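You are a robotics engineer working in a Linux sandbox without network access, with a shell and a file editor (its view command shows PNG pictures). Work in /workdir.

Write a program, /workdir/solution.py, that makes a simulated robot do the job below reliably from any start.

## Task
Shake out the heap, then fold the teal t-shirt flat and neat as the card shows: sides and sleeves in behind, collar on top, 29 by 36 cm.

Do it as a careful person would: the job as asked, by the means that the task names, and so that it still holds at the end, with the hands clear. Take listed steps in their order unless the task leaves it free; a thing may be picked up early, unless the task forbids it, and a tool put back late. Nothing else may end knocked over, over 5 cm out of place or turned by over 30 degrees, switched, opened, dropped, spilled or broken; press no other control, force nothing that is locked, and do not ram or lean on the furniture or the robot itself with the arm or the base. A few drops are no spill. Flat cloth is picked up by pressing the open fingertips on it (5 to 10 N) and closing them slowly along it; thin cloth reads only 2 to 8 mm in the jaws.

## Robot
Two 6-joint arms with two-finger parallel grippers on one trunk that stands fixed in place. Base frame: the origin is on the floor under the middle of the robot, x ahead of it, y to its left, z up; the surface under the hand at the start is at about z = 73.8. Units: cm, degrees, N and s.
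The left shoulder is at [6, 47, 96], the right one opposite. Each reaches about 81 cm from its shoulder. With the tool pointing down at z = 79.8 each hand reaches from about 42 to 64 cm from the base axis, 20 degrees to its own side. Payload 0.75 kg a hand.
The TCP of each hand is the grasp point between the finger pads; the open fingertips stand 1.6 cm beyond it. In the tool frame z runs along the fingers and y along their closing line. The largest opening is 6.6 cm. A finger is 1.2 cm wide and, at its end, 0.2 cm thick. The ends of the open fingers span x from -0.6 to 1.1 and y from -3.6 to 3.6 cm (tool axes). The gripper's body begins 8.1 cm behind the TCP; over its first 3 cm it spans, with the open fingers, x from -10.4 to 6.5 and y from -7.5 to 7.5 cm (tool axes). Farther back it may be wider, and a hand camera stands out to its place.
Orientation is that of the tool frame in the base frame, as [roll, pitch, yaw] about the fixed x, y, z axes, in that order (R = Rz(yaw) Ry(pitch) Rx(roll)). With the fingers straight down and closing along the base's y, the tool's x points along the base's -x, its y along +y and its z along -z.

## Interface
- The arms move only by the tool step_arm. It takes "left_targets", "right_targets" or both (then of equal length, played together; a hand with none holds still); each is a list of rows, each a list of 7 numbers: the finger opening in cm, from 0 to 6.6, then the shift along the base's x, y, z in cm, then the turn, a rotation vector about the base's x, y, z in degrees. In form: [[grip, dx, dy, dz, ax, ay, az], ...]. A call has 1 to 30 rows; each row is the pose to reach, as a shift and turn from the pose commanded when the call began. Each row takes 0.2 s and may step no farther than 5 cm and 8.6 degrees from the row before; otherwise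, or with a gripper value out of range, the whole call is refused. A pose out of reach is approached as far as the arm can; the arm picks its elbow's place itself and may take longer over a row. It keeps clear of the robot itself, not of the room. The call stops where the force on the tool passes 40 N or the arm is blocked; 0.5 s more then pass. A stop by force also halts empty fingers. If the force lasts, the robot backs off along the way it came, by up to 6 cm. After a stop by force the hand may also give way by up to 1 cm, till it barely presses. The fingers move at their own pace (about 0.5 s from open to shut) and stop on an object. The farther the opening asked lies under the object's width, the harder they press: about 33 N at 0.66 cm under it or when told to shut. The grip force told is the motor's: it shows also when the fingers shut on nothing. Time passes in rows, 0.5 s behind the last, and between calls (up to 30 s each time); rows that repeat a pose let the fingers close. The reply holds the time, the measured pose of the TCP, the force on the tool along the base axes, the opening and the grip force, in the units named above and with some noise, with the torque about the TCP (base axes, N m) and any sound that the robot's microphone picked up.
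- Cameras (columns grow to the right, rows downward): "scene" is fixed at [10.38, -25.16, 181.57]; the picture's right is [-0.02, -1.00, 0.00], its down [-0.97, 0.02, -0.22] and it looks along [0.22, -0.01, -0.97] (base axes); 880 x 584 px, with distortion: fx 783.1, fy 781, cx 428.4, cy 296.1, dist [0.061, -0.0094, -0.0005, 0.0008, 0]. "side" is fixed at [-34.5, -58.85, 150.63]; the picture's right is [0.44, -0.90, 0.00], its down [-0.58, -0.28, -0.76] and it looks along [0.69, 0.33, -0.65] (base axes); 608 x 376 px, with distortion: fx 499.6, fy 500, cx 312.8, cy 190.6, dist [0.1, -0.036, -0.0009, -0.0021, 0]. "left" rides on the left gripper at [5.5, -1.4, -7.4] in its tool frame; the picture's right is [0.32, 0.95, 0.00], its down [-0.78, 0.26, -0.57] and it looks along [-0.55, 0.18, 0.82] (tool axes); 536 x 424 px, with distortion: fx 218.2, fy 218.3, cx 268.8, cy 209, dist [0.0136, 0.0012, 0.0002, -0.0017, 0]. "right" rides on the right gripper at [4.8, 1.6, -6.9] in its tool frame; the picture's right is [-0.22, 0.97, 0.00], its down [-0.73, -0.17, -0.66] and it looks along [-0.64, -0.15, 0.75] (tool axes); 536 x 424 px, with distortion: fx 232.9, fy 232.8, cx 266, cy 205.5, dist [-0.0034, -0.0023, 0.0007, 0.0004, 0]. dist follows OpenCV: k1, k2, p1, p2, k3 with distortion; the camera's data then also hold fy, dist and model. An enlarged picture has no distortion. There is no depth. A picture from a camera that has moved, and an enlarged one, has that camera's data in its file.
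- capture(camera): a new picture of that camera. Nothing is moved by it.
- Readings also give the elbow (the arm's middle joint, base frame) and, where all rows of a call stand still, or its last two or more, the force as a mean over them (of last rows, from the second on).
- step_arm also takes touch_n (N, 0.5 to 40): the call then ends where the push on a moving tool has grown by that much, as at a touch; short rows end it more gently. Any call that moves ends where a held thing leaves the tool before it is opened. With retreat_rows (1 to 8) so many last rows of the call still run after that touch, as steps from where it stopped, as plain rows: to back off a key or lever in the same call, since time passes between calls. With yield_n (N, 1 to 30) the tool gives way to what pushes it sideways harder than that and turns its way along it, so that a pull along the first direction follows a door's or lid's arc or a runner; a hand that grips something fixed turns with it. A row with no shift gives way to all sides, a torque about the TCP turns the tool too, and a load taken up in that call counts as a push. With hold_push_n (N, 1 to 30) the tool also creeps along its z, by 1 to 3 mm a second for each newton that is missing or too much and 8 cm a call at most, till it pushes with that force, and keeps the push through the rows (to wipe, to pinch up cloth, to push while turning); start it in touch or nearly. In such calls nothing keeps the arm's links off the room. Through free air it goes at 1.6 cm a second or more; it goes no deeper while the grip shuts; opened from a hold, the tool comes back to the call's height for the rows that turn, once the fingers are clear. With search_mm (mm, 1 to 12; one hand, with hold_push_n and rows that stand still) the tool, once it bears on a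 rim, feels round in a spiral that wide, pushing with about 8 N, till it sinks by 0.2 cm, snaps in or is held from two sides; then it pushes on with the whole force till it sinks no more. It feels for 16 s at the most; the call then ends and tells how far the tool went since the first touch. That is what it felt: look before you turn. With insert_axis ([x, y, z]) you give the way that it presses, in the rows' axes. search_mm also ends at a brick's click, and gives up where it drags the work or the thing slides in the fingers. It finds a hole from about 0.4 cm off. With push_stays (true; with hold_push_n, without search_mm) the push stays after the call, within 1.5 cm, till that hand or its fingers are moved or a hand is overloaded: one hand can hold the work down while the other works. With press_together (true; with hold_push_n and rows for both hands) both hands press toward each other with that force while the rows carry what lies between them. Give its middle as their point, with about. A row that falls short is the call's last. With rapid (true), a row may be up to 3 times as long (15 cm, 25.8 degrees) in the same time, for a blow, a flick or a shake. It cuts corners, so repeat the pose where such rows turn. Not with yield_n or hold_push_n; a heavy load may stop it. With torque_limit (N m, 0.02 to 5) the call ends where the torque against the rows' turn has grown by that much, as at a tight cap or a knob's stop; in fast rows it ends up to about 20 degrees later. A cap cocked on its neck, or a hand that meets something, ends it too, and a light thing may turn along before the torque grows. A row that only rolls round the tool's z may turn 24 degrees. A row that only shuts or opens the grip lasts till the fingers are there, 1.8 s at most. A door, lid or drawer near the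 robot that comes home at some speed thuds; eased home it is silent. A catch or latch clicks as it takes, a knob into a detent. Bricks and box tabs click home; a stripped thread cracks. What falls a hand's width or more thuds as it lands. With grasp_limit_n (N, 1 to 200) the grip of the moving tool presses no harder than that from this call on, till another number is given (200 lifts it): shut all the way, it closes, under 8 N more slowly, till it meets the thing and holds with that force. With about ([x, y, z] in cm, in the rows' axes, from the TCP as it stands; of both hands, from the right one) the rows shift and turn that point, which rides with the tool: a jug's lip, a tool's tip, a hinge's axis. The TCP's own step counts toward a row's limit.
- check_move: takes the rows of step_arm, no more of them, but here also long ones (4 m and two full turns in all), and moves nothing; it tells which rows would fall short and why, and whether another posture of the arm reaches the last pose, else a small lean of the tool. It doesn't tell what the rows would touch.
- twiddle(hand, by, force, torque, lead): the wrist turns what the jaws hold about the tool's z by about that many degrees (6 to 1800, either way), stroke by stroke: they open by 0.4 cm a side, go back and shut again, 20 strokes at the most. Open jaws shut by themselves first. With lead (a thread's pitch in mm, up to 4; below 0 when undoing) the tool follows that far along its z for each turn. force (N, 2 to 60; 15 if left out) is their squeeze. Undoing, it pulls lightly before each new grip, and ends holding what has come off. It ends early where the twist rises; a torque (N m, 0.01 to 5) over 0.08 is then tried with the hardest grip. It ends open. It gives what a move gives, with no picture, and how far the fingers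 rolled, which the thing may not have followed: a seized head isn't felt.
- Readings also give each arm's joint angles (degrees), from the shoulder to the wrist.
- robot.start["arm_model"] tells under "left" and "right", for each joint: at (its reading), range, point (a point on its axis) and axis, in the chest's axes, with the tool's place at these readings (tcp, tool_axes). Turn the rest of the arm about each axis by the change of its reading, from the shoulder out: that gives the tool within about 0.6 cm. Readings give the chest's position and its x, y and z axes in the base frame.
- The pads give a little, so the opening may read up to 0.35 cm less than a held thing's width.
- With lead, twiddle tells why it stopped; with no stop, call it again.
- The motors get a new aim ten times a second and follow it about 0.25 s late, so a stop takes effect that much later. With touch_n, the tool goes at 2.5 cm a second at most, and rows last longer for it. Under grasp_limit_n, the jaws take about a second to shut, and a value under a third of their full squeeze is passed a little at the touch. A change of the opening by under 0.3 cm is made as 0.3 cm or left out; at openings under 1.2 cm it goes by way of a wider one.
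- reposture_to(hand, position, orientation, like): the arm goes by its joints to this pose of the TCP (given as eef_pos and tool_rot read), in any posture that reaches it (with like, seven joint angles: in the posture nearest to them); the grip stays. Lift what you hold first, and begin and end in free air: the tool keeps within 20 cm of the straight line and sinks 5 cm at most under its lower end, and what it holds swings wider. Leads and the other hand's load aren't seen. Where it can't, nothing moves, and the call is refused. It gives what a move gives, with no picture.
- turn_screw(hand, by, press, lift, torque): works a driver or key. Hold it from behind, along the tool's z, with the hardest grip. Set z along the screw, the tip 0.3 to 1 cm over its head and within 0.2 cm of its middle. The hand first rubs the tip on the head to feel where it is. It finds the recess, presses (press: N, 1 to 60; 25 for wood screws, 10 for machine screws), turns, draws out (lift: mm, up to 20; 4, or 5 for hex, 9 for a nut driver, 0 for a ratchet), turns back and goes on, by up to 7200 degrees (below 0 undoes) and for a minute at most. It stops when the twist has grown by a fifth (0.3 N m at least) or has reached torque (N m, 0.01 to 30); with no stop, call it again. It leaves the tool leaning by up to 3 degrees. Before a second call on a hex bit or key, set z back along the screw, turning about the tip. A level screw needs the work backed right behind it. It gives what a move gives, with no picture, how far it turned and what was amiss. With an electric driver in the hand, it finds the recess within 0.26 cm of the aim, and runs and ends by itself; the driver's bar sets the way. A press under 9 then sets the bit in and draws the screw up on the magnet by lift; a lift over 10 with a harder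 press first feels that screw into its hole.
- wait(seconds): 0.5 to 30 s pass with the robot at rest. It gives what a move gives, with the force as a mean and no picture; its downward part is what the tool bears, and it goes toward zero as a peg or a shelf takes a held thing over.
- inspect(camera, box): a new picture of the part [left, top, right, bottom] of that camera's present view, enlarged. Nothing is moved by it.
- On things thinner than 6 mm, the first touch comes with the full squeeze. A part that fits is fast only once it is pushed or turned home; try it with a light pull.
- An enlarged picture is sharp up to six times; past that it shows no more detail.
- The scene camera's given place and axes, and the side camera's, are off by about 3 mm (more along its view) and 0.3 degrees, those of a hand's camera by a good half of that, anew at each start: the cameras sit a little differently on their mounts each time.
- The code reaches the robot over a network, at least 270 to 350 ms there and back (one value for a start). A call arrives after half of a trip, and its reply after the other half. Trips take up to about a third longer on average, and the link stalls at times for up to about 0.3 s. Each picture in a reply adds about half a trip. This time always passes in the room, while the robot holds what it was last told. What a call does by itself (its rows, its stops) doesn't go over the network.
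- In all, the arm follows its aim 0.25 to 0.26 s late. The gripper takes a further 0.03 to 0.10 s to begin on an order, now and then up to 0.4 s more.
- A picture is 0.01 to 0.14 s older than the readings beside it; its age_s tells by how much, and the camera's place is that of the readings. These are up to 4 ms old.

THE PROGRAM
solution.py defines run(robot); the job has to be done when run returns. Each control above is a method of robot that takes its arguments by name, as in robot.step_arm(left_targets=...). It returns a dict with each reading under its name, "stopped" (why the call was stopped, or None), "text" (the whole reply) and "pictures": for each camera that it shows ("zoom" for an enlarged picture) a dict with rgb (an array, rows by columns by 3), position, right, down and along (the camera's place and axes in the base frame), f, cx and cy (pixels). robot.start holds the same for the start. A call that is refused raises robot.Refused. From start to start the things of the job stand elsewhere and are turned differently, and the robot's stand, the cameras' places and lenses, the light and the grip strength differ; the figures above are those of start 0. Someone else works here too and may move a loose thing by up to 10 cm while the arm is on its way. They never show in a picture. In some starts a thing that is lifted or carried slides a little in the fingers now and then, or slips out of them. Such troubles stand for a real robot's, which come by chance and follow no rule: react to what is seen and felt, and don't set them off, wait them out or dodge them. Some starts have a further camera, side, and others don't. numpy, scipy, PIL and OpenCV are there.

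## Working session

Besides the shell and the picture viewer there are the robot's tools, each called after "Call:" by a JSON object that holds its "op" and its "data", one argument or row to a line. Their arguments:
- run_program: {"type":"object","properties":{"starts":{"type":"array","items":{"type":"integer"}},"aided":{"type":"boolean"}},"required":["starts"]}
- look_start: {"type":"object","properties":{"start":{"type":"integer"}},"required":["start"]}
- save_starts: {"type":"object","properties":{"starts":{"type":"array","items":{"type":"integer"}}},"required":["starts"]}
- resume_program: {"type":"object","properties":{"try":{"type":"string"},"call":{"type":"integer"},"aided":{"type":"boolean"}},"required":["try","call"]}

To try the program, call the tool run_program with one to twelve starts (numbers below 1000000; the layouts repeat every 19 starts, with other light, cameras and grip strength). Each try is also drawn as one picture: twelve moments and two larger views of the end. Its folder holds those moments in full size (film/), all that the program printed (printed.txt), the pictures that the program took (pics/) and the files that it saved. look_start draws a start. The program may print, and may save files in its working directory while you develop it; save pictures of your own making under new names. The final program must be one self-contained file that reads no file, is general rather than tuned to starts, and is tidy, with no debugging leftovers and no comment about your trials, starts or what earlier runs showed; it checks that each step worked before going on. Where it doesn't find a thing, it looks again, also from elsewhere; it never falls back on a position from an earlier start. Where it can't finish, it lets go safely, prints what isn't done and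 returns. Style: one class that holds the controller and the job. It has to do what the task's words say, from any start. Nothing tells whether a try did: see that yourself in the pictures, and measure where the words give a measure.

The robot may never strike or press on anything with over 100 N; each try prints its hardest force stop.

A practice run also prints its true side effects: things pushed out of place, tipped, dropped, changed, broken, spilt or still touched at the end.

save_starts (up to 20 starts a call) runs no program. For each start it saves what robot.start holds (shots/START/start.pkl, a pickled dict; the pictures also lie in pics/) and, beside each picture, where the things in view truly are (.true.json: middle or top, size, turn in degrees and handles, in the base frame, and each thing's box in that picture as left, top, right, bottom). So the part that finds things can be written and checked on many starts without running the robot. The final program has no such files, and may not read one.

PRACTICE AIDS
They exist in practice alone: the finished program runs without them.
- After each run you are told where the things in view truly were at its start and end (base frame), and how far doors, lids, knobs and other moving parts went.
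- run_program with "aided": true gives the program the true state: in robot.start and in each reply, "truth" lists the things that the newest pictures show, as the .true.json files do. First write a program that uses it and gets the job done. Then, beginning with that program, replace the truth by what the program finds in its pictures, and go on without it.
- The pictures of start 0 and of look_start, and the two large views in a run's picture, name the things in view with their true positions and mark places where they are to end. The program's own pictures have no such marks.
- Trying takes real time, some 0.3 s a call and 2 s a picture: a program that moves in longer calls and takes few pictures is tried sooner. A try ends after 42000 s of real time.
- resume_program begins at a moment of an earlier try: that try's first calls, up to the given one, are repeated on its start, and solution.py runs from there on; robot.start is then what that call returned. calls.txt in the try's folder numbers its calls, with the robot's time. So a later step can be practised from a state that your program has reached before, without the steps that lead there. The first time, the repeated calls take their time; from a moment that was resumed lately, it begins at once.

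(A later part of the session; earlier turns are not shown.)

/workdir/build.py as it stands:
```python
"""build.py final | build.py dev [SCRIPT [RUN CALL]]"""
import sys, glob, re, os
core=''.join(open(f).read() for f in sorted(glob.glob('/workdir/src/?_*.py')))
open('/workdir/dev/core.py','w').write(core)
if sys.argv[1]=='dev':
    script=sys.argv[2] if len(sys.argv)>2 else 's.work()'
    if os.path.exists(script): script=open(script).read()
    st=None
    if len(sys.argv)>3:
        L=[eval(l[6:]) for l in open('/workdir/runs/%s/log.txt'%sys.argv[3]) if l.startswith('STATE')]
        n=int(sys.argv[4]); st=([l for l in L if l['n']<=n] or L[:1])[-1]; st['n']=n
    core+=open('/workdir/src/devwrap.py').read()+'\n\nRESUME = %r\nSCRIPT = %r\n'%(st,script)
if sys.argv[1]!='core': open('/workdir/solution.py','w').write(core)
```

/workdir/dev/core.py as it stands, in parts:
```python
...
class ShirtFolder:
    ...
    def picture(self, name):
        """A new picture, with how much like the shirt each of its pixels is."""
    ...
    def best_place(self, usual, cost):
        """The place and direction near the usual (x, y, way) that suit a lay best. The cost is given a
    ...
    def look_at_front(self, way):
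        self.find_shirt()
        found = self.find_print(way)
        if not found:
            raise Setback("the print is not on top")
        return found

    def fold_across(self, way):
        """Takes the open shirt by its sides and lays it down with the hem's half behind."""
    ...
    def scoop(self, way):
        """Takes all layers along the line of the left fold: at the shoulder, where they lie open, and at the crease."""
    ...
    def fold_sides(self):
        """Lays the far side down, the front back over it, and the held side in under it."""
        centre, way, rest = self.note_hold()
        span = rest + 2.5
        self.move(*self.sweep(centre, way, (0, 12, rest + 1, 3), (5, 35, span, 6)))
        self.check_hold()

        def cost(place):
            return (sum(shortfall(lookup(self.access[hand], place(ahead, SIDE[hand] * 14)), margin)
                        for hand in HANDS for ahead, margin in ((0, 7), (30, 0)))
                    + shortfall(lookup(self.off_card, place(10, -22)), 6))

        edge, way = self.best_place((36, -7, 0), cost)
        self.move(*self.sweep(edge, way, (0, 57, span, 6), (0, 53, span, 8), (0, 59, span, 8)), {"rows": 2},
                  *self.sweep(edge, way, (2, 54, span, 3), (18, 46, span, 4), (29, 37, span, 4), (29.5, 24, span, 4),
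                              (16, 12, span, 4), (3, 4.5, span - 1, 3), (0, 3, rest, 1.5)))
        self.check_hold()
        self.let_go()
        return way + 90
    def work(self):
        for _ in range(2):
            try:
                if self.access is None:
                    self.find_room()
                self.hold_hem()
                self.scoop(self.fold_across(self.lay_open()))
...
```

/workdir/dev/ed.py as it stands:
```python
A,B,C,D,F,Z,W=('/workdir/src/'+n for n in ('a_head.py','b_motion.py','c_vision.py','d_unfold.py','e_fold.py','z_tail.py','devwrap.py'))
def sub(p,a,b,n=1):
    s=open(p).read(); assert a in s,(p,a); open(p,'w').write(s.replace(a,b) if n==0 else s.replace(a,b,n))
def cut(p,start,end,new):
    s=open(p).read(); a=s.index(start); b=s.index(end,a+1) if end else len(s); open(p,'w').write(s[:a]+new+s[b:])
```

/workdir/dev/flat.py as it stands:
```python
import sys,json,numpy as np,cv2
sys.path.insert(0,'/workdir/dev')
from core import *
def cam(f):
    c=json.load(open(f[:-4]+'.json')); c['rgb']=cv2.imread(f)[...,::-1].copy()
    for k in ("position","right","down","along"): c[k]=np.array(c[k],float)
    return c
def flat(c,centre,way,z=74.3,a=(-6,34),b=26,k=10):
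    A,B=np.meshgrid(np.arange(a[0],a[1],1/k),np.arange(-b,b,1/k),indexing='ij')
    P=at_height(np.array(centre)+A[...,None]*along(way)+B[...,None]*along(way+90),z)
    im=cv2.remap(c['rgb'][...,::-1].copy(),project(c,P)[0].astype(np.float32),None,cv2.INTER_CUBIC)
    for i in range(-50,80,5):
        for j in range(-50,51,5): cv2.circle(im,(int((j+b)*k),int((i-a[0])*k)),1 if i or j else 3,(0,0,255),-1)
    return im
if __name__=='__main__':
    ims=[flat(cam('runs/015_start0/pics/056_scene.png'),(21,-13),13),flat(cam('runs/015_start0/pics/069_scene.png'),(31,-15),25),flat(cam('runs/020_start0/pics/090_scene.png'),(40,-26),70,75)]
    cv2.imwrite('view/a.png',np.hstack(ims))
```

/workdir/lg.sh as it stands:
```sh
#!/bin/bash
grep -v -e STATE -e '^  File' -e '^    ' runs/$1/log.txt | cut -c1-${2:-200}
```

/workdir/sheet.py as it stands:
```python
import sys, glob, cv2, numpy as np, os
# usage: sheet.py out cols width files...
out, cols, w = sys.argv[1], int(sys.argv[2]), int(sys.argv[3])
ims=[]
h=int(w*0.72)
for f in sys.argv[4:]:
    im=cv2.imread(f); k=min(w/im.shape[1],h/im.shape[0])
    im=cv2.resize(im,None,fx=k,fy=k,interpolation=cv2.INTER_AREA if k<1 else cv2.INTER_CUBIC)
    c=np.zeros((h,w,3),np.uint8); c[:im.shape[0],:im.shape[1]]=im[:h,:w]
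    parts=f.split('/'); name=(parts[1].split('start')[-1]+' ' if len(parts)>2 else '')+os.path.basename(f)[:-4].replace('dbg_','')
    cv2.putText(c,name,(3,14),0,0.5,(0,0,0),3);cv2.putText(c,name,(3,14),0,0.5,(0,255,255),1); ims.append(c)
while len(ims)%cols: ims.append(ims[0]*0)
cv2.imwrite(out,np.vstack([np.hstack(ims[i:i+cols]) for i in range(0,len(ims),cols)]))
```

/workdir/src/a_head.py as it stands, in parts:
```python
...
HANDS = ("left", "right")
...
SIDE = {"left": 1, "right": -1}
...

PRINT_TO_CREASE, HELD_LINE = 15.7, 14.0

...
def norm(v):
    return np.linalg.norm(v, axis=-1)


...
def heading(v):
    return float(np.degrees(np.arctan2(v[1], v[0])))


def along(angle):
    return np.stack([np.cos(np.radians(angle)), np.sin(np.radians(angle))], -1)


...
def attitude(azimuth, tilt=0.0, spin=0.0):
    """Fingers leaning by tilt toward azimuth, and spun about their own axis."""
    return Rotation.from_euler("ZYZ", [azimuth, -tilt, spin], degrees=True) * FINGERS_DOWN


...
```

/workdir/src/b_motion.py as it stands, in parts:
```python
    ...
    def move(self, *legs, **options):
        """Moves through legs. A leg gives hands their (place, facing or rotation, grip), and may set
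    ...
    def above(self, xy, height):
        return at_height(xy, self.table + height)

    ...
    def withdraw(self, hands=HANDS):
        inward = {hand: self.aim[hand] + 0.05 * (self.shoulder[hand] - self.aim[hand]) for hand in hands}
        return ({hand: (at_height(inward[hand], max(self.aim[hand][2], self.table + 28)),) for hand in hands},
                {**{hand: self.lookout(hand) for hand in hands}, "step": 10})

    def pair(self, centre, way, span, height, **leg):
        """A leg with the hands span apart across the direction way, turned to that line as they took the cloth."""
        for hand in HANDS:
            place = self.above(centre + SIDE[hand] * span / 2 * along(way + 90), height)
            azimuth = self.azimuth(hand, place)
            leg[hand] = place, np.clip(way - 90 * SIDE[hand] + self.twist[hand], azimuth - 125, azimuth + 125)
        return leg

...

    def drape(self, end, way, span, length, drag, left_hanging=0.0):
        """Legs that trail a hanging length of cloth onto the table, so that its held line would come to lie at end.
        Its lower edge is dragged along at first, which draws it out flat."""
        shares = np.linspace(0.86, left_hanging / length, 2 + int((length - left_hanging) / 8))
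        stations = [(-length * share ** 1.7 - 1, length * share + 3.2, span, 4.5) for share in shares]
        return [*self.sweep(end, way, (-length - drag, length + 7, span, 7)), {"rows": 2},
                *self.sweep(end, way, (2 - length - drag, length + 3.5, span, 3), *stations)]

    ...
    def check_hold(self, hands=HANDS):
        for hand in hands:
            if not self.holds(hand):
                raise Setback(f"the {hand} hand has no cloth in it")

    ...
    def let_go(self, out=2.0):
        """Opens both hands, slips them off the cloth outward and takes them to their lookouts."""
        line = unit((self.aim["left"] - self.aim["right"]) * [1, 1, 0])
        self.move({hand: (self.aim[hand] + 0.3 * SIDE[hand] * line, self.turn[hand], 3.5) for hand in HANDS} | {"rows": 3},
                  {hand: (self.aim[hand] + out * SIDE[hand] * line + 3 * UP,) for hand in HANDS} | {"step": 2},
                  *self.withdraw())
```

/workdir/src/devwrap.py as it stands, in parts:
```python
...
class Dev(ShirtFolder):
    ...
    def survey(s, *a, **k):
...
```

View /workdir/view/a.png

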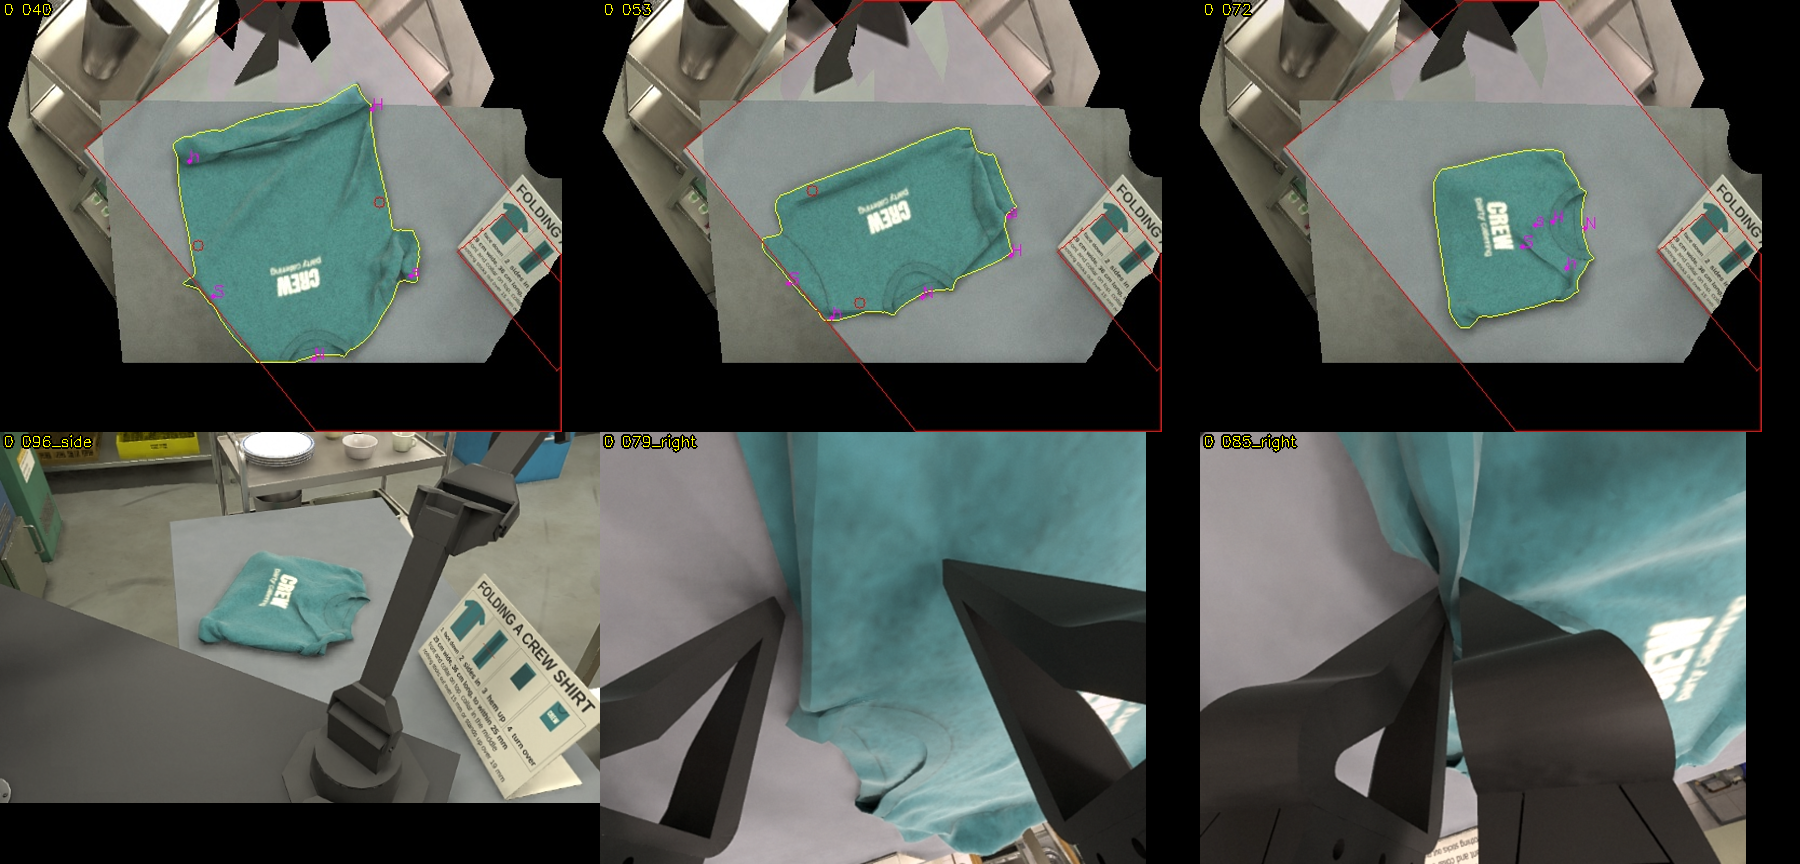

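```bash
cd /workdir; ls runs/031_start0/pics/*.png | tr '\n' ' '; python3 - <<'E'
import sys; sys.path.insert(0,'dev')
from flat import *
import glob
S=sorted(glob.glob('runs/031_start0/pics/*scene.png'))
cv2.imwrite('view/c_1.png',flat(cam(S[1]),(35,-15),23,74.5,a=(-6,42),b=30,k=12))
cv2.imwrite('view/c_2.png',flat(cam(S[2]),(54,-30),100,75.5,a=(-6,42),b=30,k=12))
cv2.imwrite('view/c_3.png',cv2.imread('runs/031_start0/pics/096_side.png')[100:245,190:390])
im=cv2.imread('runs/031_start0/film.png'); cv2.imwrite('view/c_4.png',im[520:,:640]); cv2.imwrite('view/c_5.png',im[520:,640:])
E
python3 sheet.py view/a.png 3 640 view/c_[1-3].png runs/031_start0/film/{08,09,10}*
```

```text
runs/031_start0/pics/054_scene.png runs/031_start0/pics/055_left.png runs/031_start0/pics/056_right.png runs/031_start0/pics/058_left.png runs/031_start0/pics/059_right.png runs/031_start0/pics/070_scene.png runs/031_start0/pics/071_left.png runs/031_start0/pics/072_right.png runs/031_start0/pics/074_left.png runs/031_start0/pics/076_right.png runs/031_start0/pics/079_right.png runs/031_start0/pics/085_right.png runs/031_start0/pics/086_left.png runs/031_start0/pics/093_scene.png runs/031_start0/pics/094_left.png runs/031_start0/pics/095_right.png runs/031_start0/pics/096_side.png 
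```

View /workdir/view/a.png

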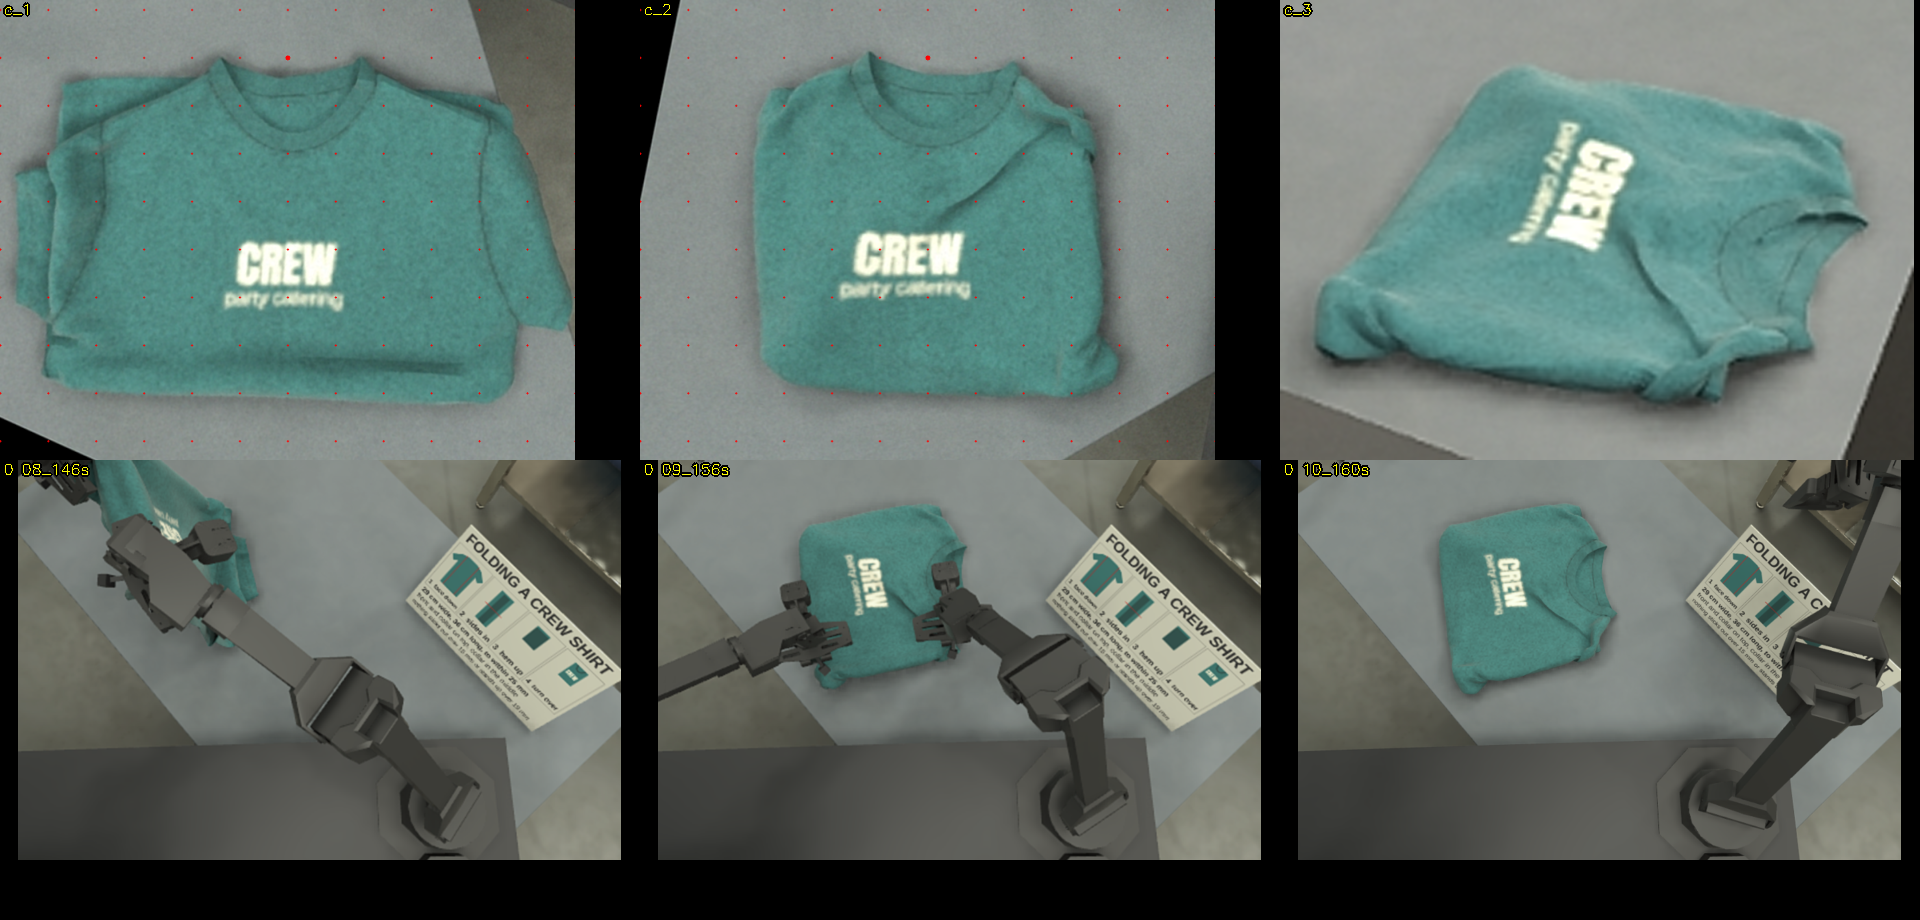

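```bash
cd /workdir; python3 - <<'E'
import sys; sys.path.insert(0,'dev')
from ed import *
cut(B,'    def pair(','    def drape','''    def pair(self, centre, way, span, height, lean=None, **leg):
        """A leg with the hands span apart across the direction way, turned to that line as they took the cloth.
        With lean, the fingers point ahead and inward by these two angles."""
        for hand in HANDS:
            place = self.above(centre + SIDE[hand] * span / 2 * along(way + 90), height)
            azimuth = self.azimuth(hand, place)
            turn = np.clip(way - 90 * SIDE[hand] + self.twist[hand], azimuth - 125, azimuth + 125)
            if lean:
                toward = way - SIDE[hand] * heading(lean)
                turn = attitude(toward, norm(lean), turn - toward)
            leg[hand] = place, turn
        return leg

    def sweep(self, origin, way, *stations, lean=None):
        """Legs for both hands through (ahead of origin, height, span, step) stations."""
        return [self.pair(origin + ahead * along(way), way, span, height, lean, step=step) for ahead, height, span, step in stations]

''')
sub(B,'share ** 1.7 - 1,','share ** 1.7 - 4,')
sub(A,'15.7, 14.0','16.0, 13.0')
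cut(F,'        self.move(*self.sweep(edge, way, (0, 57',None,'''        self.move(*self.sweep(edge, way, (0, 57, span, 6), (0, 53, span, 8), (0, 59, span, 8)), {"rows": 2},
                  *self.sweep(edge, way, (1, 54, span, 3), (14, 47, span, 4), (24, 38, span, 4)),
                  *self.sweep(edge, way, (24.5, 22, span, 4), lean=(40, 20)))
        self.picture("side"); self.survey(()); self.picture("left")
        self.move(*self.sweep(edge, way, (15, 12, span, 4), (6, 5, span, 3), lean=(40, 15)))
        self.picture("side"); self.survey(())
        self.move(*self.sweep(edge, way, (0, 3, span, 2), lean=(30, 28)))
        self.picture("side"); self.survey(())
        self.check_hold()
        self.let_go()
        return way + 90
''')
sub(F,'best_place((36, -7, 0), cost)','best_place((38, -7, 0), cost)')
sub(F,'(30, 0)))','(25, 3)))')
E
cat > dev/s1.py <<'E'
s.move(*s.withdraw())
s.scoop(s.fold_across(12))
s.look_at_front(s.fold_sides()); s.picture("side")
E
cat > dev/fin.py <<'E'
import sys,glob,re; sys.path.insert(0,'/workdir/dev')
from flat import *
import os
run=sys.argv[1]; P='/workdir/runs/%s/'%run; L=open(P+'log.txt').read()
os.system('rm -f view/c_*')
fp=[eval(x) for x in re.findall(r'< find_print (.*)',L)]
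S=sorted(glob.glob(P+'pics/*scene.png'))
o,w=fp[-2]; cv2.imwrite('view/c_1.png',flat(cam(S[1]),np.array(o)-20*along(w),w,74.4,a=(-5,41),b=30,k=10))
o,w=fp[-1]; cv2.imwrite('view/c_2.png',flat(cam(S[-1]),np.array(o)-20*along(w)-[.5,0],w,75.8,a=(-5,41),b=30,k=10))
for i,f in enumerate(sorted(glob.glob(P+'pics/*side.png'))[-4:]): cv2.imwrite('view/c_%d.png'%(i+3),cv2.imread(f)[70:240,180:416])
os.system('python3 sheet.py view/a.png 3 560 view/c_*')
E
python3 build.py dev dev/s1.py 028_start0 36
```

```text
(no output)
```

Call:
{"op": "resume_program", "data": {
  "try": "014_start0",
  "call": 36,
  "aided": true
}}

```text
start 0: the program ran to its end; ended at 164 s after 41 calls; force stops 0; side effects: none; picture: runs/032_start0/film.png
truly, at the start (base frame, cm): teal t-shirt middle [35.5, -13.3, 78.2], its own corners (two of the hem, then the upper outer ends) [[42.1, -20.0, 74.2], [33.3, -13.7, 74.0], [50.2, -11.4, 75.0], [35.3, -22.4, 74.0]], the middle of its top edge [30.8, -2.9, 74.3], 12% lying open; folding card middle [37.9, -62.9, 83.7], turned -141.0 degrees
truly, at the end (base frame, cm): teal t-shirt middle [52.2, -10.0, 75.2], its own corners (two of the hem, then the upper outer ends) [[56.6, -21.2, 74.0], [45.1, -23.2, 74.0], [52.8, -13.0, 74.5], [59.1, -18.3, 73.9]], the middle of its top edge [51.7, -28.5, 74.1], 33% lying open; folding card middle [37.9, -62.9, 83.7], turned -141.0 degrees
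```

```bash
cd /workdir; ./lg.sh 032_start0 250 | grep -v -e reach_of -e 'offset' -e ' scene ' -e ' side ' -e ' left [0-9]' -e ' right [0-9]' | sed -n '/> scoop/,$p'; python3 dev/fin.py 032_start0
```

```text
> scoop 20.0
   TRUTH [[46.4, -37.1, 74.0], [30.2, 5.8, 74.0], [39.0, 16.1, 64.2], [52.3, -35.2, 76.3]] neck [33.5, -14.5, 74.1] open 0.5 top 77.4
< find_print [[50.72, -8.24], 22.5]
#54 step_arm 3/191 t=127.7 | l [59.7 10.7 78.8] e[-0.2 0.1 -0.6] F[1.0 -0.7 0.6] w4.67 g0 | r [32.7 -2.0 80.1] e[0.0 -0.4 -0.1] F[0.3 0.5 1.2] w6.58 g0
#57 step_arm 6/199 t=130.4 | l [59.2 10.4 76.2] e[-0.1 0.3 -0.2] F[-4.1 2.6 8.2] w4.67 g0 | r [32.5 -2.4 77.0] e[0.0 -0.3 -0.2] F[0.0 0.0 1.4] w6.58 g0
#58 step_arm 26/225 t=132.8 | l [59.3 10.2 76.3] e[-0.0 0.1 0.1] F[-2.8 2.0 6.6] w4.40 g1 | r [32.5 -2.0 75.9] e[0.1 -0.0 -1.2] F[-1.9 -5.1 10.6] w6.60 g0
#60 step_arm 42/272 t=136.9 | l [58.7 10.1 76.3] e[-0.6 -0.2 0.0] F[4.5 -2.5 5.2] w0.65 g5 | r [34.2 -1.2 75.7] e[-0.0 0.1 -0.0] F[0.8 1.4 2.6] w0.65 g15
#61 step_arm 22/294 t=138.9 | l [58.2 10.5 79.2] e[-0.5 0.5 -2.1] F[1.1 -2.5 -2.0] w0.40 g33 | r [34.2 -1.9 79.2] e[0.0 -0.7 -1.6] F[1.0 0.7 -1.9] w0.40 g33
> fold_sides
< note_hold [[46.42, 4.42], -65.33, 26.97]
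#62 step_arm 29/322 t=141.8 | l [61.0 4.7 108.5] e[-0.9 -1.3 -0.3] F[-7.5 0.9 -2.0] w0.40 g33 | r [36.4 -6.2 108.4] e[1.3 0.0 -0.4] F[1.7 -1.6 -2.4] w0.42 g33
< best_place [[38.0, -13.0], 10.0]
#63 step_arm 52/375 t=147.8 | l [59.5 5.5 96.4] e[-0.0 -0.3 0.6] F[1.2 -1.5 0.9] w0.38 g33 | r [64.5 -22.1 95.9] e[-0.2 1.2 0.1] F[0.1 1.8 1.3] w0.40 g33
   TRUTH [[57.0, -20.3, 74.0], [61.9, -20.2, 86.4], [58.0, -11.4, 75.7], [59.2, -18.0, 74.0]] neck [67.7, -25.7, 87.6] open 0.16 top 97.3
#67 step_arm 37/434 t=152.2 | l [41.1 2.4 79.7] e[-0.2 -0.2 0.9] F[0.1 -4.3 0.2] w0.38 g32 | r [46.2 -25.5 79.1] e[-0.3 0.9 0.2] F[0.0 4.8 0.8] w0.40 g33
   TRUTH [[56.9, -20.4, 74.0], [50.5, -22.2, 74.4], [56.9, -11.8, 74.9], [59.2, -18.0, 73.9]] neck [56.1, -27.3, 74.3] open 0.29 top 80.6
#70 step_arm 21/464 t=155.2 | l [35.5 2.1 76.5] e[0.1 0.6 -0.4] F[2.1 -6.1 -1.0] w0.38 g33 | r [40.2 -26.6 77.2] e[-0.4 0.9 0.3] F[-0.1 4.5 -0.4] w0.40 g33
   TRUTH [[56.6, -21.2, 74.0], [45.0, -23.5, 74.0], [52.9, -13.2, 74.5], [59.1, -18.3, 73.9]] neck [51.5, -28.5, 74.0] open 0.32 top 78.3
#73 step_arm 26/500 t=161.0 | l [47.9 44.5 118.5] e[-0.1 0.5 0.7] F[-3.7 -0.3 -2.0] w6.55 g0 | r [48.1 -52.1 118.1] e[0.1 -0.1 0.3] F[-4.2 1.1 -3.0] w6.60 g0
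< fold_sides 100.0
   TRUTH [[56.6, -21.2, 74.0], [45.1, -23.2, 74.0], [52.8, -13.0, 74.5], [59.1, -18.3, 73.9]] neck [51.7, -28.5, 74.1] open 0.33 top 78.2
< find_print [[53.06, -10.86], 99.5]
```

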